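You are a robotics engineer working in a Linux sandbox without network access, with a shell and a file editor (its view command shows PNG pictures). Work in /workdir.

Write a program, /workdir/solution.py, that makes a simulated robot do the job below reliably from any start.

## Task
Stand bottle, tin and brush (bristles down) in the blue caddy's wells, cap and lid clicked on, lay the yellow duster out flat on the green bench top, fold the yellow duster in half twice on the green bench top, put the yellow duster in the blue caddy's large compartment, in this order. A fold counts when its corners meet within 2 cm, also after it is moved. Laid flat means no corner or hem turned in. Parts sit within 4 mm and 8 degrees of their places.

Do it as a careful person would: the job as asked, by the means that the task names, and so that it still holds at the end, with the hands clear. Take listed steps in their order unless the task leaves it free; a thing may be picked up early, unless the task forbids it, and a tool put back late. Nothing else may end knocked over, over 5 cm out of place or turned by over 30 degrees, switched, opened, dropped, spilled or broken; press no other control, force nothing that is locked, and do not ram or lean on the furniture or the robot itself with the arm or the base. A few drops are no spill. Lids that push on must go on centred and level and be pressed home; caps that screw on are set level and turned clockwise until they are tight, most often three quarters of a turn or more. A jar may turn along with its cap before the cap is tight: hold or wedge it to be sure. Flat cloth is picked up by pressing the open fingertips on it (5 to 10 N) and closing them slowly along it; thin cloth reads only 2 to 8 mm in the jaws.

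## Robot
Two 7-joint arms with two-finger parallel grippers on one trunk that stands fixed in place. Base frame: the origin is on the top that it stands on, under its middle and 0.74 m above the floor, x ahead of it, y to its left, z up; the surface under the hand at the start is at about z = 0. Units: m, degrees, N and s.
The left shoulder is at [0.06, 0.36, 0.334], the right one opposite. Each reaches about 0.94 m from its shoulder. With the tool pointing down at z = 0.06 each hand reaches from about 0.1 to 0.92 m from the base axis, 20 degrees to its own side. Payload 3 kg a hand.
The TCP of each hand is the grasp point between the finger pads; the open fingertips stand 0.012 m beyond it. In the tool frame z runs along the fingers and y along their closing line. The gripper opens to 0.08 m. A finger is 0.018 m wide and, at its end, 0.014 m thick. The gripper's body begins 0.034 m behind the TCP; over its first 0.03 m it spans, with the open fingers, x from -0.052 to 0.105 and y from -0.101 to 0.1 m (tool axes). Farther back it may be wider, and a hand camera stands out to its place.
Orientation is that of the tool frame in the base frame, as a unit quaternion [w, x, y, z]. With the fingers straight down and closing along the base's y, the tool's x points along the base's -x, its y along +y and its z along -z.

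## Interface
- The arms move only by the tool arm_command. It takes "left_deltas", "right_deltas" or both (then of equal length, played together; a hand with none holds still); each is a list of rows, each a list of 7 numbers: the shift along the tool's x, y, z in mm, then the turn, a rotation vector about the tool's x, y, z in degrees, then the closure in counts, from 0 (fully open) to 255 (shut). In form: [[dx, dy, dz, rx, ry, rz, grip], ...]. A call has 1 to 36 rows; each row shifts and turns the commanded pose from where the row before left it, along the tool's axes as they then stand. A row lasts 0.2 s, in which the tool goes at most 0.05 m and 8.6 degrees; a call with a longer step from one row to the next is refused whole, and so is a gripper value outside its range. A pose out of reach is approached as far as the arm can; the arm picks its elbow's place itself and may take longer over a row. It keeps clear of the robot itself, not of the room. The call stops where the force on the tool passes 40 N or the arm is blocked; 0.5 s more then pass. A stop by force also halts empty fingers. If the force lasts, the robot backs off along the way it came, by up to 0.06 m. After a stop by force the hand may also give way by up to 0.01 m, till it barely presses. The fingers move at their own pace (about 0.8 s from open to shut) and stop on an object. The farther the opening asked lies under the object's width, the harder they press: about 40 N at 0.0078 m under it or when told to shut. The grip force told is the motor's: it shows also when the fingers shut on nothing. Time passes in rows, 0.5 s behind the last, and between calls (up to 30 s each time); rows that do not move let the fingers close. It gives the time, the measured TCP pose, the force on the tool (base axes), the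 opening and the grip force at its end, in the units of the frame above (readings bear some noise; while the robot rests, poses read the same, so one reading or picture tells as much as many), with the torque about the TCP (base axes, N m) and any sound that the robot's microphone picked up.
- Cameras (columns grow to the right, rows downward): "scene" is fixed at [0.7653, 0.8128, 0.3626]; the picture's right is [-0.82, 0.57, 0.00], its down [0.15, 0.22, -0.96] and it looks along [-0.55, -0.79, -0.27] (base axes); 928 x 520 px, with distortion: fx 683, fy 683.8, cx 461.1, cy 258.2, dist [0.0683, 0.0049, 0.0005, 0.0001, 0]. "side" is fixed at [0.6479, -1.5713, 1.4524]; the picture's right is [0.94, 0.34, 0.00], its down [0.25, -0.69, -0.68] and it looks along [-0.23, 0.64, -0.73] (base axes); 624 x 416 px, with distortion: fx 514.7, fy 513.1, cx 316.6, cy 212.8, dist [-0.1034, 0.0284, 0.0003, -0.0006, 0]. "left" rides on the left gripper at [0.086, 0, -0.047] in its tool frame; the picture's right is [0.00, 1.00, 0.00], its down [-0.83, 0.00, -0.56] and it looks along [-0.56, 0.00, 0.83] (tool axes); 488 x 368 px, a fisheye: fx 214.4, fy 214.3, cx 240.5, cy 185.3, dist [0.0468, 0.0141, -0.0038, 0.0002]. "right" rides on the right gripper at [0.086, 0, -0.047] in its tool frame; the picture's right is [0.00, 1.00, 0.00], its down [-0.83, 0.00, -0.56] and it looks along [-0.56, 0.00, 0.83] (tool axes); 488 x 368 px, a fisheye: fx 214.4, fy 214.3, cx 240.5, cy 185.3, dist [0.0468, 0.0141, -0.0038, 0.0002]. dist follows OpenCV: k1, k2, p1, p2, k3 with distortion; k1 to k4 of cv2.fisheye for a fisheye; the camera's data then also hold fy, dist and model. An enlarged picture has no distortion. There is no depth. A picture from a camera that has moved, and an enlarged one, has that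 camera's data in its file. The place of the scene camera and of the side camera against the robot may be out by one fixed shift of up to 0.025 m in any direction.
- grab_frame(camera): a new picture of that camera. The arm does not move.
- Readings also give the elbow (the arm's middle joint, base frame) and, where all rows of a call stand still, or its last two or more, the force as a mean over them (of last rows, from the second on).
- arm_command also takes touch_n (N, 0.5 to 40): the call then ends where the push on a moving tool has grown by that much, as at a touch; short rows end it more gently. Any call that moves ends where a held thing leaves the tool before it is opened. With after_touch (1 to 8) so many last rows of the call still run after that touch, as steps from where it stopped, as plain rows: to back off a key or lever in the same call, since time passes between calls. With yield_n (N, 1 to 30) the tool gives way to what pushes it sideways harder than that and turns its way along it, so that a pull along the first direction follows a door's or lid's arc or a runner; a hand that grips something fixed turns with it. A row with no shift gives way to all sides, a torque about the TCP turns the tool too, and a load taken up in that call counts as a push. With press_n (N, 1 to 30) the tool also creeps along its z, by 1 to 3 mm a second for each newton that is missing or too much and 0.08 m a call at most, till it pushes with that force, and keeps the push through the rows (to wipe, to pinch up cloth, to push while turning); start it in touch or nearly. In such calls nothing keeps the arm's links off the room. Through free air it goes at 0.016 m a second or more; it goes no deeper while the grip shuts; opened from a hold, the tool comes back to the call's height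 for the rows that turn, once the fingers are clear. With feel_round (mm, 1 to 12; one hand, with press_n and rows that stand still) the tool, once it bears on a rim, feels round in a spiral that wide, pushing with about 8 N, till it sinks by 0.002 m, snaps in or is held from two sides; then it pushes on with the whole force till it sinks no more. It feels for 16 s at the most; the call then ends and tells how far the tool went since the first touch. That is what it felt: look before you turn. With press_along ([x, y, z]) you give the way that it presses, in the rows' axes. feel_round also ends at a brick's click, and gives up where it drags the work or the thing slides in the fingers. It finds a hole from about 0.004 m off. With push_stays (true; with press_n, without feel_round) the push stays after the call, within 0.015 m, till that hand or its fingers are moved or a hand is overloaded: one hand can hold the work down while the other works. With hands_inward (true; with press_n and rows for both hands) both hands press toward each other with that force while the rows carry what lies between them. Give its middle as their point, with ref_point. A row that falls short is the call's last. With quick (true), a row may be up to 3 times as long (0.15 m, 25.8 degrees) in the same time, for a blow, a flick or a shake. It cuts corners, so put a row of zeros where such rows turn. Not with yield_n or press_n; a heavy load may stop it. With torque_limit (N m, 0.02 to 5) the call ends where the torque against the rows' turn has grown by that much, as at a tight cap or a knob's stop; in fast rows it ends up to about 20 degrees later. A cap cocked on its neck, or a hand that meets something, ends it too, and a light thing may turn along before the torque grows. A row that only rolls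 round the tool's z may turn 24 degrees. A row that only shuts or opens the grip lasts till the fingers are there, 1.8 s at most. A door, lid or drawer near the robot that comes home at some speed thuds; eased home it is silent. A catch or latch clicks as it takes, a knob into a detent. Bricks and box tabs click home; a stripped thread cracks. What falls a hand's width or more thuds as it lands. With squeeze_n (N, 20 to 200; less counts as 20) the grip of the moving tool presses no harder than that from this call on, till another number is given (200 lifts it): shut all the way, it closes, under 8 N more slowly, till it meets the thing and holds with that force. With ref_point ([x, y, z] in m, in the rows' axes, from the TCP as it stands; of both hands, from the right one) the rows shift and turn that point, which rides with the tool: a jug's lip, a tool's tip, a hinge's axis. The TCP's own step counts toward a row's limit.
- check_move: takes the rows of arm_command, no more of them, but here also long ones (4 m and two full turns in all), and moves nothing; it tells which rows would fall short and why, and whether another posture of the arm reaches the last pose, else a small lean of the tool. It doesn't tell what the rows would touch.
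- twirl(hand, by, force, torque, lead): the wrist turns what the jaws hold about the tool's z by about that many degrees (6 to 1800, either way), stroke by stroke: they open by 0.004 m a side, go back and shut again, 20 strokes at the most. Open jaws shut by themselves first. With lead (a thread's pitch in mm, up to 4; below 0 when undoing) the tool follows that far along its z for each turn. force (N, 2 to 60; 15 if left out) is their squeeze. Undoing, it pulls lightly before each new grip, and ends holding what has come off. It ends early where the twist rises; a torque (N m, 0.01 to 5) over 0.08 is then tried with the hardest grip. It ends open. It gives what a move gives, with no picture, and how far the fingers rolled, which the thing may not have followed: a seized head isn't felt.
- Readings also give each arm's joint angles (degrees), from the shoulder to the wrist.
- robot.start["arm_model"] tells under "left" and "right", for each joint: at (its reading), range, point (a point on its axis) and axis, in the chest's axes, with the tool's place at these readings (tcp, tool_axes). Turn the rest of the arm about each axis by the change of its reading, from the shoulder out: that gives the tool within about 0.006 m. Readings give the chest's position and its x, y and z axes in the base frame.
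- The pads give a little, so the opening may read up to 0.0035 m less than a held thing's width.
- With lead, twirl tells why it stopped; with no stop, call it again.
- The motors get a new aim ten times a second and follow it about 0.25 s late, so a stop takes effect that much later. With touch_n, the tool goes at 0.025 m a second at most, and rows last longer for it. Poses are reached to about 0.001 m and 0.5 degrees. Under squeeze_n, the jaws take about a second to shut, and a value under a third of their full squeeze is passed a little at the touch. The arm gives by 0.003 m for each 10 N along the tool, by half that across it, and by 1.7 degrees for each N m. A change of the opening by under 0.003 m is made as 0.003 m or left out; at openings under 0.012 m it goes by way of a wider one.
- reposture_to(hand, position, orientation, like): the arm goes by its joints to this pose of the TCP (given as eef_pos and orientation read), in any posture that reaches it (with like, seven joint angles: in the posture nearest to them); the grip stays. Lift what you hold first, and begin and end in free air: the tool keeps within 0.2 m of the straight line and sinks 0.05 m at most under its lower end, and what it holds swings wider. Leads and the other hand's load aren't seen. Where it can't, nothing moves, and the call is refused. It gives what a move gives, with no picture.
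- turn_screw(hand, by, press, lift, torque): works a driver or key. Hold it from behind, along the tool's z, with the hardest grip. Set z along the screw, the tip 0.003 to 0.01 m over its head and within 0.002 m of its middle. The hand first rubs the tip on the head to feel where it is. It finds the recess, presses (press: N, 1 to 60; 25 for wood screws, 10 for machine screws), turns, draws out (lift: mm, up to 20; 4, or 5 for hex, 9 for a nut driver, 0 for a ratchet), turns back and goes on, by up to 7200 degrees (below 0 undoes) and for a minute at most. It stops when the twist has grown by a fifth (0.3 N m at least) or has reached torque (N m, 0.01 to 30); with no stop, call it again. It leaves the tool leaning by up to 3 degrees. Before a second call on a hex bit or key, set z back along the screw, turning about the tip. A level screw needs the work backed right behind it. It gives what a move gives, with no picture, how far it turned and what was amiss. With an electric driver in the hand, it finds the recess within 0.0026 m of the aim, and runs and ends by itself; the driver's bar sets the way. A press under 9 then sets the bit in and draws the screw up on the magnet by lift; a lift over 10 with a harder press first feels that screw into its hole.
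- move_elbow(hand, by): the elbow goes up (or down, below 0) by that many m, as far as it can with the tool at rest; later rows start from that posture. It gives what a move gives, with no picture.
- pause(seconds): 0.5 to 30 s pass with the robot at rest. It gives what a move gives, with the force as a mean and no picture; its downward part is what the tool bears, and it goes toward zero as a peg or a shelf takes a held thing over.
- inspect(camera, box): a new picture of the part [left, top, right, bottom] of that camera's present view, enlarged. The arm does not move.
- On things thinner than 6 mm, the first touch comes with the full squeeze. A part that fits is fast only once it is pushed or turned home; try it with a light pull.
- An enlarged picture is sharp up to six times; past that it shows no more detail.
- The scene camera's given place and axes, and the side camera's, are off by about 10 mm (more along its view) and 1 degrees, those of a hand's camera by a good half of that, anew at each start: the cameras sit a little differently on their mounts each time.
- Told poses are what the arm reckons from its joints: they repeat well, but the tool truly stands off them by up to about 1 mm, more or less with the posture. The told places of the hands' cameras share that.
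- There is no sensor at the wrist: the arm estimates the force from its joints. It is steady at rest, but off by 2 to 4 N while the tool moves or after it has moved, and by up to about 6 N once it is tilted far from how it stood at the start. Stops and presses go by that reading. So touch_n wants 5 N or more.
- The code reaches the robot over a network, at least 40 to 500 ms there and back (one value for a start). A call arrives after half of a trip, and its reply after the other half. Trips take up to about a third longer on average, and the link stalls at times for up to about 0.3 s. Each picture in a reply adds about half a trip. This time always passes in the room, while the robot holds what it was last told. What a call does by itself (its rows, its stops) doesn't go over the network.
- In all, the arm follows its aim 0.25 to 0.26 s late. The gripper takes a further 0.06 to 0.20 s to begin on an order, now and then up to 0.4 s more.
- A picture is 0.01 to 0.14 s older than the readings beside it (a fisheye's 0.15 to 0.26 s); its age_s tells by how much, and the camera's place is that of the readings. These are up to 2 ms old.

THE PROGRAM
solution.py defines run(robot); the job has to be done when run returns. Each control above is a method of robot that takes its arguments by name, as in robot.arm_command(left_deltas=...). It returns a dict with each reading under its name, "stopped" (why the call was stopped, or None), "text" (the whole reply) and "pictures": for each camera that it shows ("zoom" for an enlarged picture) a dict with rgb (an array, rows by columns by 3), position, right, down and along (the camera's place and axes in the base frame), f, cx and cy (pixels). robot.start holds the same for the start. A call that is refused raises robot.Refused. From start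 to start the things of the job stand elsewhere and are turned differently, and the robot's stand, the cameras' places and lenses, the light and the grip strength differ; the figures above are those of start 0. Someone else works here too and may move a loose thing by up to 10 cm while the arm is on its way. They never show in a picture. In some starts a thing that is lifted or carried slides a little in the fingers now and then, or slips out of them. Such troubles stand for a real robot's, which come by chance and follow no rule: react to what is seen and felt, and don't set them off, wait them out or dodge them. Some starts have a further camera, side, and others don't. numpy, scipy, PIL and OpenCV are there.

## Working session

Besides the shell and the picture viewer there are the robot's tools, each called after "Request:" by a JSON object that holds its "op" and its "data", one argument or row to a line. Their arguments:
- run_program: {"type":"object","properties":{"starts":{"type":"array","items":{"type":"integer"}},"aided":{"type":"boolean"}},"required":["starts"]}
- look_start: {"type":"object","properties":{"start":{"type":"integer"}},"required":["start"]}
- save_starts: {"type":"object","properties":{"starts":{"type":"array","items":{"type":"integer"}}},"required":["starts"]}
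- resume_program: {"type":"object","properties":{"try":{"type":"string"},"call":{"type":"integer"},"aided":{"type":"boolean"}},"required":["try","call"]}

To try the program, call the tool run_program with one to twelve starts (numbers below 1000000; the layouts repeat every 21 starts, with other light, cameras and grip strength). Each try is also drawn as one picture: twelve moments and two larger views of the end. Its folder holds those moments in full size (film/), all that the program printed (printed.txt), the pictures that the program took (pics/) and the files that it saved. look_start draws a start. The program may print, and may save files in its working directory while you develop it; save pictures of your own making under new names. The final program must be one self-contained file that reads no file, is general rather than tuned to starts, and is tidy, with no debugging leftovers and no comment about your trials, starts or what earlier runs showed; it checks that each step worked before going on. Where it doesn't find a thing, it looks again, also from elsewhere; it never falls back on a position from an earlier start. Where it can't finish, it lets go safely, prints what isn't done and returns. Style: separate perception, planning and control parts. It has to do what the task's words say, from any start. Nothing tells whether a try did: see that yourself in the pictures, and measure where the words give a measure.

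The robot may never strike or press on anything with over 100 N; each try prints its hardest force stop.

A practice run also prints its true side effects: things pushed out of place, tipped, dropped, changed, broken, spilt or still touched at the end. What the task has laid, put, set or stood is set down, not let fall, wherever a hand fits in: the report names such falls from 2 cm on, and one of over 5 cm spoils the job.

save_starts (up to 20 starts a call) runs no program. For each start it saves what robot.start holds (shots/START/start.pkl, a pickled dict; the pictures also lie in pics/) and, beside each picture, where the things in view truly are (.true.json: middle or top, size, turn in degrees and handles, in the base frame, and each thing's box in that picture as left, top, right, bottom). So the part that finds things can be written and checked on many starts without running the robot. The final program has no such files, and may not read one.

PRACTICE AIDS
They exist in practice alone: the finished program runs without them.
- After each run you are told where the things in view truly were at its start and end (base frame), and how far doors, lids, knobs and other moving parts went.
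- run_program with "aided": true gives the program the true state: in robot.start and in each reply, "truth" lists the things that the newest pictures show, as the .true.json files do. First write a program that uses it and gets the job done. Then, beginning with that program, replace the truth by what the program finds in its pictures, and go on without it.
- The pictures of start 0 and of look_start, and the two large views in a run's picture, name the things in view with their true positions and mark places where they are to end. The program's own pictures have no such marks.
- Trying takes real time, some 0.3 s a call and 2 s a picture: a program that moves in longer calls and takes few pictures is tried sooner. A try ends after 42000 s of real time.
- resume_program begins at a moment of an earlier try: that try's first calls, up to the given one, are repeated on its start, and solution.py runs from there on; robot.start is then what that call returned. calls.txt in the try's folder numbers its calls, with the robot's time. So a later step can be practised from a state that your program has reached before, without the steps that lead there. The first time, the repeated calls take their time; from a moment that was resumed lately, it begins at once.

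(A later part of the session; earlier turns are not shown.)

```bash
cd /workdir; cat src/b_see.py
```

```text
# ======================================================================================
# Perception
# ======================================================================================

class Picture:
    """A hand camera's picture and its place.  `mount` is the error of the told place:
    a shift and a rotation vector in the camera's own axes."""

    def __init__(self, data, mount, cast=(0.0, 0.0)):
        self.rgb = cv2.GaussianBlur(np.asarray(data['rgb'], np.float32), (0, 0), 0.9)
        self.told_origin = TO_BENCH @ data['position']
        self.told_axes = TO_BENCH @ np.column_stack([data['right'], data['down'], data['along']])
        self.focal = np.array([data['f'], data.get('fy', data['f'])])
        self.centre = np.array([data['cx'], data['cy']])
        self.bend = np.array([*data['dist'][::-1], 1.0]) if data.get('model') == 'fisheye' else None
        self.cast = np.array(cast)
        self.remount(mount)

    def remount(self, mount):
        self.origin = self.told_origin + self.told_axes @ mount[:3]
        self.axes = self.told_axes @ Rotation.from_rotvec(mount[3:]).as_matrix()

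    def project(self, points):
        local = (points - self.origin) @ self.axes
        flat, depth = local[..., :2], local[..., 2:]
        if self.bend is None:
            return self.centre + self.focal * flat / np.maximum(depth, 1e-4)
        angle = np.arctan2(length(flat)[..., None], depth)
        return self.centre + self.focal * unit(flat) * angle * np.polyval(self.bend, angle ** 2)

    def rays(self, pixels):
        flat = (pixels - self.centre) / self.focal
        if self.bend is None:
            return unit(np.column_stack([flat, np.ones(len(flat))])) @ self.axes.T
        angles = np.linspace(0, 1.5, 300)
        angle = np.interp(length(flat), angles * np.polyval(self.bend, angles ** 2), angles)
        return np.column_stack([unit(flat) * np.sin(angle)[:, None], np.cos(angle)]) @ self.axes.T

    def spot(self, pixels, z):
        """Where the rays of pixels meet a level plane."""
        rays = self.rays(pixels)
        return self.origin + rays * (z - self.origin[2]) / np.minimum(rays[:, 2:], -0.05)

    def pixel(self, point):
        """The size of a pixel at a point."""
        return length(point - self.origin) / self.focal[0]

    def shows(self, pixels):
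        return ((pixels > 2) & (pixels < np.array(self.rgb.shape[1::-1]) - 3)).all(axis=-1)

    def sample(self, pixels):
        pixels = np.clip(pixels, -9999, 9999).astype(np.float32)
        return cv2.remap(self.rgb, pixels[..., 0], pixels[..., 1], cv2.INTER_LINEAR)

    def top_view(self, area, z, cell):
        """The picture laid on a level plane: rows run along v, columns along u."""
        u, v = np.meshgrid(np.arange(area[0], area[1], cell), np.arange(area[2], area[3], cell))
        return self.sample(self.project(np.dstack([u, v, np.full_like(u, z)])))

    def mask(self, colour, rgb=None):
        rgb = self.rgb if rgb is None else rgb
        red, blue = np.moveaxis(tint(rgb) - self.cast, -1, 0)
        mask = COLOURS[colour](red, blue)
        if colour == 'cream':                # glare bleaches it
            mask |= (rgb[..., :2].min(axis=-1) > 240) & (rgb[..., 2] < rgb[..., 1] - 9)
        return mask.astype(np.uint8)


def tint(rgb):
    """Log of red and of blue over green, which shade hardly changes."""
    logs = np.log(rgb + 6.0)
    return logs[..., [0, 2]] - logs[..., [1]]


# Tints relative to that of the green bench top, which takes the camera's colour cast out.
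COLOURS = {
    'green': lambda red, blue: (np.abs(red) < 0.15) & (np.abs(blue) < 0.12),
    'blue': lambda red, blue: (blue > 0.28) & (red < 0.2),
    'teal': lambda red, blue: (blue - red > 0.13) & (blue > 0.07) & (blue < 0.31) & (blue - red > 1.6 * blue - 0.15),
    'red': lambda red, blue: (red > 0.55) & (blue > 0.0),
    'wood': lambda red, blue: (red > 0.38) & (red < 0.8) & (blue > -0.38) & (blue < -0.05),
    'cream': lambda red, blue: (red > 0.26) & (red < 0.43) & (blue > -0.09) & (blue < 0.055),
    'yellow': lambda red, blue: (red - blue > 0.62) & (blue < -0.3) & (red < 0.75),
}


def bench_tint(picture):
    """The commonest greenish tint on the bench top."""
    tints = tint(picture.top_view(BENCH, 0.0, 0.005)).reshape(-1, 2)
    return np.median(tints[(tints[:, 0] < -0.1) & (tints[:, 1] < 0.0)], axis=0)


def blobs(mask, smallest):
    mask = cv2.morphologyEx(mask, cv2.MORPH_OPEN, np.ones((3, 3), np.uint8))
    contours, _ = cv2.findContours(mask, cv2.RETR_EXTERNAL, cv2.CHAIN_APPROX_NONE)
    contours = sorted(contours, key=cv2.contourArea, reverse=True)
    return [c[:, 0].astype(float) for c in contours if cv2.contourArea(c) >= smallest]


def solve(residuals, start, tolerance, rounds=3):
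    """Gauss-Newton least squares that discounts residuals beyond the tolerance."""
    values = np.array(start, float)
    for _ in range(rounds):
        now = residuals(values)
        slopes = np.column_stack([residuals(values + step) - now for step in 1e-5 * np.eye(len(values))]) / 1e-5
        weights = 1 / np.sqrt(1 + (now / tolerance) ** 2)
        values -= np.linalg.lstsq(slopes * weights[:, None], now * weights, rcond=1e-6)[0]
    return values


# ---- the caddy, which also serves to calibrate the camera's mount

def caddy_edges():
    """Points on the caddy's edges, their level outward normals, and whether they are on a well."""
    def box(half, count):
        ends = corners(*half, 0.0)
        share = np.linspace(0.12, 0.88, count)[:, None]
        sides = [(a, b) for a, b in zip(ends, np.roll(ends, -1, axis=0))]
        return (np.vstack([a + share * (b - a) for a, b in sides]),
                np.repeat([unit(a + b) for a, b in sides], count, axis=0))

    def circle(radius):
        return ring(radius, 0.0, 48), ring(1.0, 0.0, 48)

    rims = [(box(CADDY_HALF, 24), (0, 0, 0.0228), 1, False)]
    for name, outer, inner, z in (('bottle', circle(0.0240), circle(0.0175), 0.0261),
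                                  ('tin', circle(0.0299), circle(0.0246), 0.0179)):
        rims += [(outer, (*PARTS[name].well, z), 1, True), (inner, (*PARTS[name].well, z), -1, True)]
    rims.append((box((0.0356, 0.0116), 8), (*PARTS['brush'].well, 0.0183), -1, True))
    return (np.vstack([points + middle for (points, _), middle, _, _ in rims]),
            np.vstack([side * normals for (_, normals), _, side, _ in rims]),
            np.concatenate([np.full(len(points), well) for (points, _), _, _, well in rims]))


CADDY_POINTS, CADDY_NORMALS, CADDY_ON_WELL = caddy_edges()


def find_caddy(picture):
    """The caddy's rough place, from its blue outline and the dark wells at one end."""
    cell = 0.002
    for outline in blobs(picture.mask('blue', picture.top_view(BENCH, CADDY_RIM, cell)), 0.03 / cell ** 2):
        middle, size, angle = cv2.minAreaRect((outline * cell + BENCH[::2]).astype(np.float32))
        if np.abs(np.sort(size) / 2 - CADDY_HALF).max() < 0.018:
            yaw = angle if size[0] < size[1] else angle + 90
            places = [Place(*middle, 0.0, wrap(yaw + flip)) for flip in (0, 180)]
            return min(places, key=lambda place: picture.mask('blue', picture.sample(
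                picture.project(place.carry(CADDY_POINTS[CADDY_ON_WELL]))[None])).sum())
    return None


def match_caddy(picture, place, reach):
    """Looks for each caddy edge within reach of where it should be.  Returns the function
    that gives, for any place of the caddy, how far the edges that were found lie from it."""
    points, normals = place.carry(CADDY_POINTS), CADDY_NORMALS @ place.axes.T
    pixels = picture.project(points)
    along = unit(picture.project(points + 1e-4 * np.cross(normals, UP)) - pixels)
    across = along @ [[0, -1], [1, 0]]
    scale = ((picture.project(points + 1e-4 * normals) - pixels) * across).sum(axis=1) / 1e-4
    across, scale = across * np.sign(scale)[:, None], np.abs(scale)

    facing = (unit(picture.origin - points) * normals).sum(axis=1)
    to_green, to_blue, to_dark = (0, 0.7, -0.7), (-0.4, 0, 0.9), (-0.58, -0.58, -0.58)
    change = np.where(CADDY_ON_WELL[:, None], np.where(facing[:, None] < 0, to_blue, to_dark), to_green)
    share = np.linspace(-1, 1, 61)
    lines = pixels[:, None] + across[:, None] * (np.maximum(reach * scale, 2.5)[:, None] * share)[..., None]
    rise = sum(picture.sample(lines + (side * along + 0.7 * across)[:, None])
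               - picture.sample(lines + (side * along - 0.7 * across)[:, None]) for side in (-1.5, 0, 1.5)) / 3
    strength = (rise * change[:, None]).sum(axis=2)
    best = np.argmax(strength * np.exp(-0.5 * share ** 2), axis=1)
    rows = np.arange(len(best))
    found = ((strength[rows, best] > 2.5) & (np.abs(share[best]) < 0.95) & picture.shows(lines).all(axis=1)
             & ((facing < -0.1) | ((facing > 0.1) & CADDY_ON_WELL)))
    if reach > 0.004:
        found &= ~CADDY_ON_WELL
    edges, across = lines[rows, best][found], across[found]
    metres = picture.pixel(points[found])
    return lambda at: ((picture.project(at.carry(CADDY_POINTS[found])) - edges) * across).sum(axis=1) * metres


def calibrate(pictures, caddy):
    """Fits the camera's mount and the caddy's place to pictures from several sides."""
    values = np.array([0, 0, 0, 0, 0, 0, caddy.u, caddy.v, caddy.yaw])

    def apply(fit):
        for picture in pictures:
            picture.remount(fit[:6])
        return Place(fit[6], fit[7], 0.0, fit[8])

    for reach in (0.02, 0.01, 0.005, 0.002, 0.0015, 0.001):
        matches = [match_caddy(picture, apply(values), reach) for picture in pictures]

        def residuals(fit):
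            place = apply(fit)
            return np.concatenate([match(place) for match in matches] + [0.02 * fit[:3], 0.02 * fit[3:6]])
        values = solve(residuals, values, 0.3 * reach)
    return values[:6], apply(values), np.median(np.abs(residuals(values)))


def track_caddy(picture, caddy):
    """The caddy's place as this picture shows it, or None if it isn't about where it was."""
    best, most = None, 50
    for reaches in ((0.003, 0.002, 0.001), (0.015, 0.007, 0.003, 0.002, 0.001)):
        values = np.array(caddy[:4])
        for reach in reaches:
            match = match_caddy(picture, Place(*values), reach)
            values = solve(lambda fit: np.r_[match(Place(*fit)), 10 * fit[2], 0.0005 * (fit[3] - caddy.yaw)],
                           values, 0.15 * reach)
        place = Place(values[0], values[1], 0.0, values[3])
        misses = np.abs(match(place))
        hits = (misses < max(0.0003, 0.5 * picture.pixel(place.point))).sum()
        if hits > max(most, 0.55 * len(misses)):
            best, most = place, hits
    return best


# ---- the parts

Sighting = namedtuple('Sighting', 'place misfit')
DIRECTIONS = heading(np.arange(0, 360, 5))


def patch_misfit(picture, outline, name):
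    """Returns the function that gives, for any place of a part, how far each point of a blob's outline
    lies outside the part's coloured patch, and by how much the patch is wider than the blob."""
    rays = picture.rays(outline[::len(outline) // 60 + 1])
    sight = unit(rays.mean(axis=0))
    side = unit(np.cross(sight, picture.axes[:, 0]))
    frame = np.column_stack([side, np.cross(sight, side), sight])

    def spread(vectors):
        local = vectors @ frame
        return (local[:, :2] / local[:, 2:]) @ DIRECTIONS

    seen = spread(rays) + 1 / picture.focal[0]

    def misfit(place):
        patch = place.carry(PARTS[name].patch) - picture.origin
        extents, distance = spread(patch), length(patch.mean(axis=0))
        outside = (seen - extents.max(axis=0)).max(axis=1)
        wider = np.ptp(extents, axis=0) - np.ptp(seen, axis=0)
        if name == 'bottle':
            for end, outward in zip(np.split(np.arange(len(patch)), 2), (-1, 1)):
                if outward * patch[end[0]] @ place.axes[:, 2] < 0:
                    outside = np.maximum(outside, -(seen - extents[end].max(axis=0)).max(axis=1))
            facing = ((PARTS[name].patch * [1, 1, 0]) @ place.axes.T * patch).sum(axis=1) < 0
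            wider = np.ptp(extents[facing if facing.any() else slice(None)], axis=0) - np.ptp(seen, axis=0)
            wider -= np.clip(wider, 0, 0.004 / distance)
        return outside * distance, wider * distance

    return misfit


def fit_part(picture, outline, name, posture):
    """Fits a part, resting as `posture` says, to a blob: its place on the bench and its turn."""
    middle = posture.carry(PARTS[name].patch).mean(axis=0)
    if name == 'bottle':
        axis = posture.axes[:, 2]
        middle -= 0.012 * unit(np.cross(axis, np.cross(picture.rays(outline).mean(axis=0), axis)))
    spot = picture.spot(outline, middle[2]).mean(axis=0)
    place = posture._replace(u=posture.u + spot[0] - middle[0], v=posture.v + spot[1] - middle[1])
    free = ('u', 'v') if name != 'brush' and posture.upright else ('u', 'v', 'yaw')
    misfit = patch_misfit(picture, outline, name)
    values = [getattr(place, key) for key in free]
    for tolerance in (0.004, 0.0005):
        values = solve(lambda fit: misfit(place._replace(**dict(zip(free, fit))))[0], values, tolerance)
    place = place._replace(**dict(zip(free, values)))
    outside, wider = misfit(place)
    return Sighting(place, np.abs(outside).mean() + np.abs(wider).mean() / 4)


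def floor_under(picture, name, place, caddy):
    """The height of what a part rests on: the caddy's floor, the bare bench, or else the board."""
    if in_caddy(place.point, caddy):
        return CADDY_FLOOR
    hull = place.carry(PARTS[name].hull)
    foot = hull[hull[:, 2] < hull[:, 2].min() + 0.012]
    around = (foot + 0.006 * unit((foot - foot.mean(axis=0)) * [1, 1, 0])) * [1, 1, 0]
    outline = cv2.convexHull(picture.project(hull).astype(np.float32))
    pixels = [pixel for pixel in picture.project(around) if cv2.pointPolygonTest(outline, tuple(pixel), False) < 0]
    green = picture.mask('green', picture.sample(np.array([pixels]))).mean() if pixels else 1.0
    return 0.0 if green > 0.4 or in_caddy(place.point, caddy, 0.1) else BOARD_TOP


def explain_blob(picture, outline, name, caddy):
    """The likeliest way for a part to show as this blob: standing, in or on its well, or lying."""
    part, turns = PARTS[name], (0, 60, 120)

    def rest(posture):
        place = fit_part(picture, outline, name, posture).place
        floor = floor_under(picture, name, place, caddy)
        return fit_part(picture, outline, name, place._replace(z=posture.z + floor))

    fits = [rest(Place(0, 0, 0, yaw)) for yaw in (turns if name == 'brush' else turns[:1])]
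    if length(fits[0].place.point - seat_of(name, caddy).point) < 0.15:
        fits += [fit_part(picture, outline, name, Place(0, 0, z, caddy.yaw)) for z in (part.seat, part.mouth)]
    best = min(fits, key=lambda fit: fit.misfit)
    if name != 'lid' and best.misfit > 0.0003 + 0.5 * picture.pixel(best.place.point):
        on_side = dict(roll=90) if name == 'brush' else dict(tilt=90)
        lying = min((rest(Place(0, 0, part.width / 2, yaw, **on_side)) for yaw in turns), key=lambda fit: fit.misfit)
        return lying if 1.5 * lying.misfit < best.misfit else best
    return best


def see_parts(picture, names, caddy):
    """The places of those of the named parts that a picture shows."""
    seen = []
    for colour in {PARTS[name].colour for name in names}:
        rivals = [name for name in PARTS if PARTS[name].colour == colour]
        for outline in blobs(picture.mask(colour), 25):
            spot = picture.spot(outline, 0.03).mean(axis=0)
            pixel = picture.pixel(spot)
            size = 2 * cv2.minEnclosingCircle(outline.astype(np.float32))[1] * pixel
            if on_bench(spot) and 0.018 < size < 0.11 and picture.shows(outline).all():
                fits = {name: explain_blob(picture, outline, name, caddy) for name in rivals}
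                name = min(fits, key=lambda name: fits[name].misfit)
                if name in names and fits[name].misfit < 0.0012 + 0.6 * pixel:
                    seen.append((fits[name].misfit, name, fits[name].place))
    return {name: place for _, name, place in sorted(seen, reverse=True)}


# ---- the duster

def duster_outline(picture, z):
    """The outline of the largest yellow blob on the bench, taken to lie at a height."""
    for outline in blobs(picture.mask('yellow'), 150):
        points = picture.spot(outline, z)
        if on_bench(points.mean(axis=0)):
            return points
    return None
```

```bash
cd /workdir; cat src/c_plan.py src/d_control.py
```

```text
# ======================================================================================
# Planning
# ======================================================================================

def underside(x, y, z, step=0.006):
    """Points that fill a level rectangle."""
    xs, ys = (np.linspace(*span, int((span[1] - span[0]) / step) + 2) for span in (x, y))
    return np.array([(a, b, z) for a in xs for b in ys])


HAND_BODY = np.vstack([underside((-0.026, 0.026), (-0.101, 0.101), -0.036),
                       underside((-0.033, 0.033), (-0.101, 0.101), -0.075, 0.02),
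                       underside((-0.052, -0.026), (-0.02, 0.02), -0.034),
                       underside((-0.052, -0.05), (-0.02, 0.02), -0.07),
                       underside((0.072, 0.105), (-0.014, 0.014), -0.036),
                       underside((-0.05, 0.05), (-0.05, 0.05), -0.13, 0.025)])
FINGER = np.vstack([underside((-0.009, 0.009), (0.0, 0.014), 0.012), underside((-0.011, 0.011), (0.014, 0.026), -0.02)])


def hand_points(pose):
    finger = FINGER + [0, pose.gap / 2, 0]
    return pose.point + np.vstack([HAND_BODY, finger, finger * [1, -1, 1]]) @ pose.axes.T


class Relief:
    """A height map of the things on the bench, each grown sideways by a margin."""
    CELL = 0.002
    CORNER = np.array([BENCH[0] - 0.2, BENCH[2] - 0.2])

    def __init__(self, solids, margin):
        self.heights = np.zeros((600, 800), np.float32)
        levels = [(z, points[points[:, 2] > z - 0.002]) for points in solids for z in np.unique(points[:, 2].round(3))]
        for z, points in sorted(levels, key=lambda level: level[0]):
            outline = cv2.convexHull(self.cells(points).astype(np.int32))
            cv2.fillConvexPoly(self.heights, outline, float(z))
            cv2.polylines(self.heights, [outline], True, float(z), int(2 * margin / self.CELL) + 1)

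    def cells(self, points):
        return np.clip(np.round((points[:, :2] - self.CORNER) / self.CELL).astype(int), 0, (799, 599))

    def room(self, points):
        """By how much points could sink before one of them meets something."""
        column, row = self.cells(points).T
        return (points[:, 2] - self.heights[row, column]).min()


class Scene:
    """What was last seen on the bench."""

    def __init__(self, shoulders):
        self.shoulder = shoulders['right']
        self.columns = [(point[:2], 0.07) for point in shoulders.values()] + [(np.zeros(2), 0.05)]
        self.caddy, self.duster, self.parts = None, None, {}

    def relief(self, margin, without=None):
        solids = [place.carry(PARTS[name].hull) for name, place in self.parts.items() if name != without]
        solids += [self.caddy.carry(corners(*CADDY_HALF, CADDY_RIM))]
        solids += [] if self.duster is None else [self.duster]
        return Relief(solids, margin)

    def camera_is_clear(self, pose):
        """Whether the hand's camera keeps off the arms' bases and the post between them."""
        camera = (pose.point + pose.axes @ (0.09, 0, -0.05))[:2]
        return all(length(camera - middle) > radius + 0.02 for middle, radius in self.columns)

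    def crowding(self, point, hand):
        """By how much a hand is too near to the robot's own parts, or to the bench's edge."""
        gaps = [length(hand[::4, :2] - middle).min() - radius - 0.015 for middle, radius in self.columns]
        gaps += [length((point - self.shoulder)[:2]) - 0.31, 0.0 if on_bench(point, 0.05) else -0.05]
        return -sum(min(gap, 0.0) for gap in gaps)

    def easy_yaw(self, point):
        """The middle of the right hand's range of yaw at a point."""
        return wrap(bearing(point - self.shoulder), 60) + 45


Hold = namedtuple('Hold', 'shift axes')     # a held part's frame in the hand's


def hold_of(pose, place):
    return Hold((place.point - pose.point) @ pose.axes, pose.axes.T @ place.axes)


def held_points(name, hold, pose):
    return pose.point + (hold.shift + PARTS[name].hull @ hold.axes.T) @ pose.axes.T


def grasps(name, scene):
    """Poses that take a standing part without touching its neighbours, the easiest first."""
    part, place = PARTS[name], scene.parts[name]
    relief, easy = scene.relief(0.003, name), scene.easy_yaw(place.point)
    yaws = [easy + turn_by for turn_by in (0, -25, 25, -55, 55, -85, 85, -115, -150)]
    if name == 'brush':
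        yaws = sorted((wrap(place.yaw + flip, easy) for flip in (0, 180)), key=lambda yaw: abs(yaw - easy))
    for yaw in yaws:
        for pitch in (-15, -21, 0):
            pose = Pose(place.u, place.v, place.z + part.grip, yaw, pitch, 0, part.width + 0.016)
            if relief.room(hand_points(pose)) > 0.0 and scene.camera_is_clear(pose):
                yield pose


def settings(name, scene, grasp, target):
    """Poses that stand a part, taken at `grasp`, at a target; those with the least turning first."""
    part, easy = PARTS[name], scene.easy_yaw(target.point)
    if name == 'brush':
        yaws = [wrap(grasp.yaw - scene.parts[name].yaw + target.yaw + flip, easy) for flip in (0, 180)]
    else:
        yaws = [grasp.yaw] + [wrap(target.yaw + yaw, easy) for yaw in range(0, 360, 15)]
    poses = [grasp.but(u=target.u, v=target.v, z=target.z + part.grip, yaw=yaw, gap=part.width + 0.012)
             for yaw in yaws if abs(yaw - easy) < 140]
    relief = scene.relief(0.006, name)
    return sorted(poses, key=lambda pose: abs(pose.yaw - grasp.yaw)
                  - 1e5 * min(0.0, relief.room(hand_points(pose)[:len(HAND_BODY)]) - 0.009))


def carry_route(name, scene, hold, start, end):
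    """The route that carries a part lowest over the bench while the arm keeps well off the robot."""
    relief = scene.relief(0.012, name)
    side = np.cross(UP, unit((end.point - start.point) * [1, 1, 0]))
    share = np.linspace(0, 1, int(length(end.point - start.point) / 0.03) + 4)
    swerves = np.linspace(-0.18, 0.18, 25)
    bends = 6 * (swerves[:, None] - swerves) ** 2 + (np.abs(swerves[:, None] - swerves) > 0.035)
    totals, stations, choices = np.where(np.abs(swerves) < 1e-6, 0.0, 1e3), [], []
    for done in share:
        pose = start.but(u=0.0, v=0.0, z=0.0, yaw=np.interp(done, (0.2, 0.95), (start.yaw, end.yaw)), gap=0.0)
        hand = hand_points(pose.but(gap=PARTS[name].width))
        load = np.vstack([hand, held_points(name, hold, pose)])
        points = (start.point + done * (end.point - start.point) + np.outer(swerves, side)) * [1, 1, 0]
        needs = np.array([0.014 - relief.room(load + point) for point in points])
        costs = needs + [4 * scene.crowding(point, hand + point) for point in points]
        stations.append([pose.but(u=u, v=v, z=z) for (u, v, _), z in zip(points, needs)])
        choices.append((totals + bends).argmin(axis=1))
        totals = costs + ((totals + bends).min(axis=1) if done else totals)
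    lane, route = len(swerves) // 2, []
    for station, choice in zip(stations[::-1], choices[::-1]):
        route.insert(0, station[lane])
        lane = choice[lane]
    needs = np.array([pose.z for pose in route])
    needs[[0, -1]] = np.maximum(needs[[0, -1]], (start.z, end.z))
    apart = np.abs(np.arange(len(needs))[:, None] - np.arange(len(needs)))
    heights = (needs - 0.015 * np.maximum(apart - 1, 0)).max(axis=1)
    return [pose.but(z=z) for pose, z in zip(route, heights)] + [end.but(gap=0.0)]


def free_spots(scene, near, name):
    """Bare spots of the bench with room for the hand all round, the nearest first."""
    relief = scene.relief(0.004, name)
    spots = [np.array([u, v, 0.0]) for u in np.arange(0.1, 0.8, 0.03) for v in np.arange(-0.05, 0.38, 0.03)]
    free = [spot for spot in spots if length((spot - scene.shoulder)[:2]) > 0.33
            and relief.room(spot + lathe((0.02, 0.001), (0.06, 0.001), (0.09, 0.03), (0.125, 0.03))) > 0]
    return sorted(free, key=lambda spot: length(spot - near))


# ======================================================================================
# Control
# ======================================================================================

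HANDS = ('left', 'right')
ROW_TIME = 0.2
Pace = namedtuple('Pace', 'speed spin quick')        # m/s, degrees/s, whether rows are quick ones
FAST, BRISK = Pace(0.40, 90, True), Pace(0.23, 41, False)
STEADY, SLOW = Pace(0.14, 41, False), Pace(0.025, 10, False)


class Arms:
    """Moves the hands through lists of poses and keeps the newest readings."""

    def __init__(self, robot):
        self.robot = robot
        self.state = robot.start
        self.model = robot.start['arm_model']
        self.chest = np.array(robot.start['chest position'])
        self.aim = {hand: Pose(0, 0, 0, 45, gap=self.gap(hand)) for hand in HANDS}
        self.sounds = ''

    def gap(self, hand):
        return self.state[hand + '_finger_gap']

    def force(self, hand):
        return TO_BENCH @ self.state[hand + '_contact_force']

    def shoulder(self, hand):
        return TO_BENCH @ (self.chest + self.model[hand]['point'][0])

    def pose(self, hand):
        w, x, y, z = self.state[hand + '_orientation']
        axes = TO_BENCH @ Rotation.from_quat([x, y, z, w]).as_matrix() @ FINGERS_DOWN
        yaw, pitch, roll = Rotation.from_matrix(axes).as_euler('ZYX', degrees=True)
        aim = self.aim[hand]
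        return Pose(*TO_BENCH @ self.state[hand + '_eef_pos'], wrap(yaw, aim.yaw), pitch, -roll, aim.gap)

    def rows(self, paths, pace):
        """Rows that lead each hand through its poses, the hands reaching them together."""
        paths = {hand: np.array([self.pose(hand), *(path if isinstance(path, list) else [path])])
                 for hand, path in paths.items()}
        spans = np.array([np.diff(path, axis=0) for path in paths.values()])
        times = np.maximum(length(spans[..., :3]) / pace.speed, np.abs(spans[..., 3:6]).sum(axis=-1) / pace.spin)
        counts = np.maximum(np.ceil(times.max(axis=0) / ROW_TIME - 1e-6), 1).astype(int)
        rows = {hand: [] for hand in paths}
        for hand, path in paths.items():
            for start, end, count in zip(path, path[1:], counts):
                poses = [Pose(*values) for values in np.linspace(start, end, count + 1)]
                for a, b in zip(poses, poses[1:]):
                    shift = 1000 * (b.point - a.point) @ a.axes
                    spin = Rotation.from_matrix(a.axes.T @ b.axes).as_rotvec(degrees=True)
                    rows[hand].append(np.round([*shift, *spin, 255 * np.clip(1 - end[6] / 0.08, 0, 1)], 4).tolist())
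        return rows

    def play(self, rows, **options):
        """Plays rows; False if they were cut short."""
        for first in range(0, len(next(iter(rows.values()))), 36):
            self.note(self.robot.arm_command(**{hand + '_deltas': rows[hand][first:first + 36] for hand in rows},
                                             **options))
            if self.state['stopped'] or any('out of reach' in key for key in self.state):
                return False
        return True

    def note(self, reply):
        self.state = reply
        self.sounds += str(reply.get('heard', ''))

    def move(self, paths, pace=BRISK, rest=0, **options):
        """Leads hands through poses and lets them rest for so many rows; False if stopped."""
        rows = self.rows(paths, pace)
        for hand, path in paths.items():
            rows[hand] += [[0, 0, 0, 0, 0, 0, rows[hand][-1][6]]] * rest
            self.aim[hand] = path[-1] if isinstance(path, list) else path
        return self.play(rows, **(dict(quick=True) if pace.quick else {}), **options)

    def can_move(self, paths):
        rows = self.rows(paths, Pace(0.5, 100, True))
        reply = self.robot.check_move(**{hand + '_deltas': rows[hand][:36] for hand in rows})
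        return 'fall short' not in reply['text']

    def grip(self, hand, gap):
        self.move({hand: self.pose(hand).but(gap=gap)})

    def press(self, hand, force, rows, **options):
        """Presses straight down, however the hand leans."""
        pose = self.pose(hand)
        return self.move({hand: pose}, rest=rows - 1, press_n=force, press_along=(-UP @ pose.axes).tolist(), **options)

    def swing(self, hand, pose, joints):
        """Goes to a pose by the joints, into the posture nearest to the given one."""
        x, y, z, w = Rotation.from_matrix(TO_BENCH.T @ pose.axes).as_quat()
        try:
            self.note(self.robot.reposture_to(hand=hand, position=(pose.point @ TO_BENCH).tolist(),
                                              orientation=[w, x, y, z], like=[float(q) for q in joints]))
        except self.robot.Refused:
            return False
        self.aim[hand] = pose.but(gap=self.aim[hand].gap)
        return not self.state['stopped']

    def swing_out(self, hand, pose, elbow=30):
        """Goes to a pose with the elbow swung outward, away from the post between the arms."""
        side = 1 if hand == 'right' else -1
        toward = bearing(pose.point - self.shoulder(hand))
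        wrist = side * (toward - pose.yaw) + 0.4 * elbow
        return self.swing(hand, pose, [side * (toward - 45) - elbow, 20, elbow, 130, -0.7 * elbow, 40, wrist])


class Eye:
    """The right hand's camera."""

    def __init__(self, robot, arms):
        self.robot, self.arms = robot, arms
        self.mount, self.cast = np.zeros(6), np.zeros(2)
        self.lens = Picture(robot.start['pictures']['right'], self.mount)
        pose = arms.pose('right')
        self.offset, self.attitude = (self.lens.origin - pose.point) @ pose.axes, pose.axes.T @ self.lens.axes

    def over(self, u, v, z, yaw, pitch=20.0):
        """The hand's pose that puts the camera at a point."""
        return Pose(*(np.array([u, v, z]) - Pose(0, 0, 0, yaw, pitch).axes @ self.offset), yaw, pitch)

    def look(self):
        return Picture(self.robot.grab_frame(camera='right')['pictures']['right'], self.mount, self.cast)

    def zoom(self, point, radius):
        """An enlarged picture of a ball about a point."""
        pose = self.arms.pose('right')
        self.lens.told_origin, self.lens.told_axes = pose.point + pose.axes @ self.offset, pose.axes @ self.attitude
        self.lens.remount(self.mount)
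        size = np.array(self.lens.rgb.shape[1::-1])
        half = np.clip(np.arctan(radius / length(point - self.lens.origin)) * self.lens.focal[0], 30, 150)
        middle = np.clip(self.lens.project(np.array(point)), half, size - half)
        box = [int(x) for x in (*(middle - half), *(middle + half))]
        return Picture(self.robot.inspect(camera='right', box=box)['pictures']['zoom'], self.mount, self.cast)
```

```bash
cd /workdir; cat src/e_job.py dev/hook.py dev/x27.py dev/offline.py dev/build.sh dev/lg.sh
```

```text
# ======================================================================================
# The job
# ======================================================================================

class Stuck(Exception):
    """A step that can't be finished."""


class Station:
    """The robot at its bench: finds things and keeps track of them."""
    PARKED = Pose(-0.125, 0.75, 0.293, 0, 5), (45, -40, -70, 135, -45, 70, -45)
    LOOKOUTS = ((0.40, 0.20, 0.42, 100), (0.12, 0.20, 0.36, 150), (0.62, 0.10, 0.42, 60), (0.50, -0.10, 0.42, 20))

    def __init__(self, robot):
        self.arms = Arms(robot)
        self.eye = Eye(robot, self.arms)
        self.scene = Scene({hand: self.arms.shoulder(hand) for hand in HANDS})

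    @property
    def here(self):
        return self.arms.pose('right')

    def go(self, path, pace=BRISK, **options):
        return self.arms.move({'right': path}, pace, **options)

    def rise(self, z=0.16):
        return self.here.z > z - 0.01 or self.go(self.here.but(z=z), FAST)

    def travel(self, pose):
        """Takes the empty right hand to a pose in free air."""
        self.rise()
        path = [pose.but(z=max(pose.z, 0.16)), pose]
        return self.go(path, FAST, rest=1) or (self.arms.swing_out('right', path[0]) and self.go(pose, rest=1))

    def stage(self, point, anew=False):
        """Puts the hand short of a point, in an easy posture and with the point in the camera's view."""
        yaw = self.scene.easy_yaw(point)
        u, v = point[:2] - (0.12 if point[0] < 0.15 else 0.0) * heading(yaw)
        self.rise()
        if anew or length(self.here.point[:2] - (u, v)) > 0.2:
            self.arms.swing_out('right', Pose(u, max(v, 0.2) if u < 0.15 else v, 0.17, yaw, -15), 35)

    def lookouts(self):
        for lookout in self.LOOKOUTS:
            if self.travel(self.eye.over(*lookout)):
                yield self.eye.look()

    def get_ready(self):
        """Clears the left arm away, finds the caddy and calibrates the hand's camera on it."""
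        self.arms.swing('left', *self.PARKED)
        for overview in self.lookouts():
            self.eye.cast = overview.cast = bench_tint(overview)
            caddy = find_caddy(overview)
            if caddy is None:
                continue
            well, pictures = seat_of('tin', caddy).point + 0.016 * UP, [overview]
            for turn_by in (-90, 0, 90):
                self.travel(Pose(well[0], well[1], 0.16, self.scene.easy_yaw(well) + turn_by, -8))
                pictures += [self.eye.look(), self.eye.zoom(well, 0.11)]
            self.eye.mount, self.scene.caddy, misfit = calibrate(pictures, caddy)
            if misfit < 0.0005:
                self.scene.parts = see_parts(overview, PARTS, self.scene.caddy)
                self.note_heap(overview)
                return
        raise Stuck('the caddy was not found')

    def note_heap(self, picture):
        outline = duster_outline(picture, 0.01)
        if outline is not None:
            middle = outline.mean(axis=0)
            self.scene.duster = np.vstack([outline * [1, 1, 0] + 0.03 * UP,
                                           (middle + 0.7 * (outline - middle)) * [1, 1, 0] + 0.07 * UP])

    def update_caddy(self, picture):
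        """Follows the caddy in a picture; False if it is no longer about where it was."""
        caddy = track_caddy(picture, self.scene.caddy)
        if caddy is None:
            rough = find_caddy(picture)
            caddy = rough and track_caddy(picture, rough)
        if caddy is not None:
            for name, place in self.scene.parts.items():
                if in_caddy(place.point, self.scene.caddy):
                    point = caddy.carry((place.point - self.scene.caddy.point) @ self.scene.caddy.axes)
                    self.scene.parts[name] = Place(*point, place.yaw + caddy.yaw - self.scene.caddy.yaw, *place[4:])
            self.scene.caddy = caddy
        return caddy is not None

    def see(self, name, picture):
        """Notes a part's place from a picture; False if it doesn't show."""
        seen = see_parts(picture, [name], self.scene.caddy)
        self.scene.parts.update(seen)
        return bool(seen)

    def search(self, name):
        """Looks for a part, first from where the hand is and then all over the bench."""
        if self.see(name, self.eye.look()):
            return
        for picture in self.lookouts():
            self.update_caddy(picture)
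            if self.see(name, picture):
                return
        raise Stuck(f'the {name} was not found')


class Packer:
    """Stands the parts in the caddy and clicks the cap and the lid on."""

    def __init__(self, station):
        self.station, self.arms, self.eye, self.scene = station, station.arms, station.eye, station.scene
        self.go = station.go

    def pack(self, name):
        for _ in range(6):
            if name not in self.scene.parts:
                self.station.search(name)
            grasp = self.approach(name)
            if grasp and self.pick(name, grasp) and self.seat(name, grasp) and self.is_seated(name):
                return
        raise Stuck(f'the {name} could not be put in its place')

    def hover(self, name, grasp):
        top = self.scene.parts[name].carry(PARTS[name].hull)[:, 2].max()
        return grasp.but(z=top + 0.045)

    def approach(self, name):
        """Brings the hand over a part and sights it from there.  Returns the grasp, or None."""
        for attempt in range(3):
            self.station.stage(self.scene.parts[name].point, anew=attempt == 1)
            self.station.see(name, self.eye.look())
            grasp = next((grasp for grasp in islice(grasps(name, self.scene), 6 * (attempt + 1)) if self.arms.can_move(
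                {'right': [grasp.but(z=0.15), self.hover(name, grasp), grasp]})), None)
            if grasp is None:
                continue
            hover = self.hover(name, grasp)
            self.go([hover.but(z=max(hover.z + 0.02, 0.12)), hover], rest=1)
            if not self.station.see(name, self.eye.zoom(grasp.point - 0.01 * UP, 0.07)):
                break
            place = self.scene.parts[name]
            if place.upright and length((place.point - grasp.point)[:2]) < 0.02:
                yaw = wrap(place.yaw, grasp.yaw, 180) if name == 'brush' else grasp.yaw
                return grasp.but(u=place.u, v=place.v, z=place.z + PARTS[name].grip, yaw=yaw)
        del self.scene.parts[name]
        self.station.rise()
        return None

    def holds(self, name):
        return -0.005 < self.arms.gap('right') - PARTS[name].width < 0.003

    def pick(self, name, grasp):
        shut = grasp.but(gap=0.0)
        if (self.go([grasp.but(z=self.station.here.z), grasp], STEADY)
                and self.go([shut, shut.shifted(dz=0.012)], STEADY) and self.holds(name)):
            return True
        return self.let_go(name)

    def let_go(self, name, lost=True):
        """Opens the jaws and lifts the hand clear."""
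        here = self.station.here.but(gap=min(0.08, PARTS[name].width + 0.012))
        self.go([here, here.but(z=max(here.z + 0.06, 0.16))], rest=1)
        if lost:
            self.scene.parts.pop(name, None)
        return False

    def carry(self, name, grasp, target, height):
        """Carries the held part until its foot is at a height over a target.  Returns the pose that sets it there."""
        hold = hold_of(grasp, self.scene.parts[name])
        options = settings(name, self.scene, grasp, target)[:3]
        for lift in (0.0, 0.04, 0.1):
            for setting in options:
                above = setting.shifted(dz=height - target.z)
                route = carry_route(name, self.scene, hold, self.station.here, above)
                route = [pose.shifted(dz=lift) for pose in route[:-1]] + route[-1:]
                if self.arms.can_move({'right': route + [setting]}):
                    return setting if self.go(route, STEADY, rest=1) and self.holds(name) else None
        return None

    def seat(self, name, grasp):
        """Carries the held part to its seat, puts it in and lets go."""
        part = PARTS[name]
        setting = self.carry(name, grasp, seat_of(name, self.scene.caddy), part.mouth + 0.022)
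        for nudge in (0.0, 0.0025, -0.0025):
            if setting is None or not self.holds(name):
                return self.let_go(name)
            before = seat_of(name, self.scene.caddy)
            self.station.update_caddy(self.eye.look())
            seat = seat_of(name, self.scene.caddy)
            setting = setting.but(u=seat.u, v=seat.v, yaw=setting.yaw + seat.yaw - before.yaw, gap=0.0)
            aim = setting.shifted(*nudge * heading(setting.yaw))
            self.arms.sounds = ''
            self.go([aim.but(z=self.station.here.z), aim.shifted(dz=part.mouth - part.seat + 0.008)], STEADY)
            self.go(aim.shifted(dz=-0.004), SLOW, touch_n=8)
            if part.host:
                for force in (15, 28):
                    if 'snap' not in self.arms.sounds and self.station.here.z < aim.z + 0.014:
                        self.arms.press('right', force, 5)
            if self.station.here.z < aim.z + 0.009:
                self.scene.parts[name] = seat
                self.let_go(name, lost=False)
                return True
            self.go(aim.shifted(dz=part.mouth - part.seat + 0.022), rest=1)
        return self.put_by(name, grasp)

    def put_by(self, name, grasp):
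        """Stands the held part on the bare bench, to be taken afresh."""
        spot = free_spots(self.scene, self.station.here.point, name)[0]
        setting = self.carry(name, grasp, Place(*spot, self.scene.caddy.yaw), 0.012)
        if setting:
            self.go(setting.but(gap=0.0).shifted(dz=-0.004), SLOW, touch_n=6)
        return self.let_go(name)

    def is_seated(self, name):
        self.station.update_caddy(self.eye.look())
        seat = seat_of(name, self.scene.caddy)
        del self.scene.parts[name]
        if not (self.station.see(name, self.eye.zoom(seat.point + 0.03 * UP, 0.07))
                or self.station.see(name, self.eye.look())):
            return False
        return self.scene.parts[name].upright and length(self.scene.parts[name].point - seat.point) < 0.004


# ---- development hook
import os, time, pickle, builtins, traceback
np.set_printoptions(precision=4,suppress=True,linewidth=220)
_log=None; _t0=time.time()
def log(*a):
    global _log
    if _log is None: _log=open('log.txt','w')
    _log.write(' '.join(str(x) for x in a)+'\n'); _log.flush()
TN={'bottle':'spray bottle','cap':'teal cap','tin':'polish tin','lid':'red lid','brush':'grille brush','caddy':'blue caddy','duster':'yellow duster'}
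class Spy:
    def __init__(s,r):
        s.r=r; s.Refused=r.Refused; s.start=r.start; s.n=0; s.truth={}; s.told={}; s.k=int(os.getcwd().split('start')[-1]); s.keep(r.start)
    def keep(s,o):
        for t in o.get('truth',[]): s.truth[t['name']]=t
        for n,tn in TN.items():
            t=s.truth.get(tn)
            if not t: continue
            if n=='duster': d='%s open %s %s'%(np.round(np.array(t['own_corners'])@TO_BENCH.T,3).tolist(),t.get('lies_open'),t.get('top_z'))
            else: d='%s yaw %s tilt %s'%(np.round(TO_BENCH@t['centre'],4),t['yaw'],t['tilt'])
            if s.told.get(n)!=d: log('      T',n,d); s.told[n]=d
    def at(s,n): return TO_BENCH@s.truth[TN[n]]['centre']
    def __getattr__(s,name):
        f=getattr(s.r,name)
        def call(**kw):
            try: o=f(**kw)
            except s.Refused as e: log('  REFUSED',name,str(e)[:200]); raise
            s.n+=1
            if name in('grab_frame','inspect'): log('  #%d %s'%(s.n,name))
            elif name=='check_move': log('  #%d check'%s.n,o['text'][:130].replace('\n',' ') if 'fall short' in o['text'] else 'ok')
            else:
                for h in('left','right'):
                    if h+'_deltas' in kw or kw.get('hand')==h:
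                        w,x,y,z=o[h+'_orientation']; e=Rotation.from_matrix(TO_BENCH@Rotation.from_quat([x,y,z,w]).as_matrix()@FINGERS_DOWN).as_euler('ZYX',degrees=True)*[1,1,-1]
                        log('  #%d t%.1f w%d %s%s'%(s.n,o['t'],time.time()-_t0,'swing ' if 'hand' in kw else '',h[0]),np.round(TO_BENCH@o[h+'_eef_pos'],4),np.round(e,1),'F',np.round(TO_BENCH@o[h+'_contact_force'],0),'gap',o[h+'_finger_gap'],'gf',round(o[h+'_grasp_force']),'q',np.round(o[h+'_joint angles']).astype(int))
                if o.get('stopped'): log('     STOP',o['stopped'][:100])
                for k in o:
                    if not k.startswith(('left_','right_','chest')) and k not in('t','text','stopped','truth','pictures') and 'allow a turn' not in k and 'stop' not in k: log('     *',k[:50],':',str(o[k])[:110])
            s.keep(o)
            return o
        return call
def fmt(x):
    if isinstance(x,(float,np.floating)): return '%.4f'%x
    if isinstance(x,np.ndarray): return str(np.round(x,4)).replace('\n','') if x.size<=16 else '<%s>'%(x.shape,)
    if isinstance(x,(tuple,list)): return '('+', '.join(fmt(y) for y in x[:9])+')'
    if isinstance(x,dict): return '{'+', '.join('%s:%s'%(k,fmt(v)) for k,v in x.items())+'}'
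    if isinstance(x,(str,int,bool,np.bool_)) or x is None: return str(x)
    return '.'
def trace(owner,*names,enter=False):
    for n in names:
        f=owner[n] if isinstance(owner,dict) else getattr(owner,n)
        def g(*a,_f=f,_n=n,**k):
            if enter: log('>>',_n,fmt(a)[:200])
            r=_f(*a,**k); log('<<' if enter else '   =',_n,'' if enter else [x for x in a if isinstance(x,str)],fmt(r)[:420]); return r
        if isinstance(owner,dict): owner[n]=g
        else: setattr(owner,n,g)
def run(robot):
    r=Spy(robot); G=globals()
    trace(G,'see_parts','track_caddy','calibrate'); trace(Packer,'pack','approach','pick','seat','carry','put_by','is_seated',enter=True)
    try:
        st=Station(r); st.get_ready(); p=Packer(st)
        for n in PARTS:
            try: p.pack(n)
            except Stuck as e: log('STUCK',e); print(e)
    except Exception: log(traceback.format_exc()); print('crash')
import sys,json,pickle; sys.path.insert(0,'/workdir/dev')
from mont import mont
for f in ('a_common','b_see'): exec(open(f'/workdir/src/{f}.py').read())
np.set_printoptions(precision=4,suppress=True,linewidth=200)
def data(path):
    d=json.load(open(path[:-4]+'.json')); d['rgb']=cv2.imread(path)[:,:,::-1].copy(); return d
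def draw(p,P,scale=2,col=(0,0,255),im=None):
    if im is None: im=cv2.resize(p.rgb[:,:,::-1].astype(np.uint8),None,fx=scale,fy=scale,interpolation=cv2.INTER_CUBIC)
    for x,y in p.project(P):
        if abs(x)<3000 and abs(y)<3000: cv2.circle(im,(int((x+.5)*scale*16-8),int((y+.5)*scale*16-8)),16,col,-1,cv2.LINE_AA,4)
    return im
import glob,os
def picof(run,call):
    calls=[int(l.split()[0]) for l in open(run+'/calls.txt') if 'inspect' in l or 'grab' in l]
    files=[f for f in sorted(glob.glob(run+'/pics/*.png')) if '/000_' not in f]
    return files[calls.index(call)]
def piccalls(run): return [int(l.split()[0]) for l in open(run+'/calls.txt') if 'inspect' in l or 'grab' in l]
def calib(run):
    k=run.split('start')[-1]; f=f'/workdir/my/mount{k}.pkl'
    if not os.path.exists(f):
        P=[Picture(data(picof(run,c)),np.zeros(6)) for c in piccalls(run)[:7]]; cast=P[0].cast=bench_tint(P[0]); M,c,e=calibrate(P,find_caddy(P[0])); pickle.dump((M,cast),open(f,'wb'))
    return pickle.load(open(f,'rb'))
def pic(run,call): return Picture(data(picof(run,call)),*calib(run))
def outlines(q,colours,scale=2):
    im=cv2.resize(q.rgb[:,:,::-1].astype(np.uint8),None,fx=scale,fy=scale)
    for c in colours:
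        for o in blobs(q.mask(c),20): cv2.polylines(im,[(o*scale+scale/2-.5).astype(np.int32)],True,(255,0,255),1)
    return im
def show(ims,h=500,cols=3,out='my/m1.png'):
    for i,im in enumerate(ims): cv2.imwrite(f'/workdir/my/o{i}.png',im)
    os.system(f'python3 /workdir/dev/mont.py {out} {h} {cols} '+' '.join(f'/workdir/my/o{i}.png' for i in range(len(ims))))
#!/bin/bash
# usage: build.sh [extra files]  -> solution.py
cd /workdir; cat src/*.py "$@" > solution.py; python3 -m py_compile solution.py && wc -l solution.py
#!/bin/bash
# compact log view: lg.sh run from to
sed -e 's/, 0.0000, 0.0000)/)/g; s/  */ /g; s/ gf [0-9]* q.*//; s/\b0\.\([0-9]\)/.\1/g' runs/$1/log.txt | grep -v "grab_frame$\|inspect$\|check ok$" | sed -n "${2:-1},${3:-100000}p" | cut -c1-${4:-170}
```

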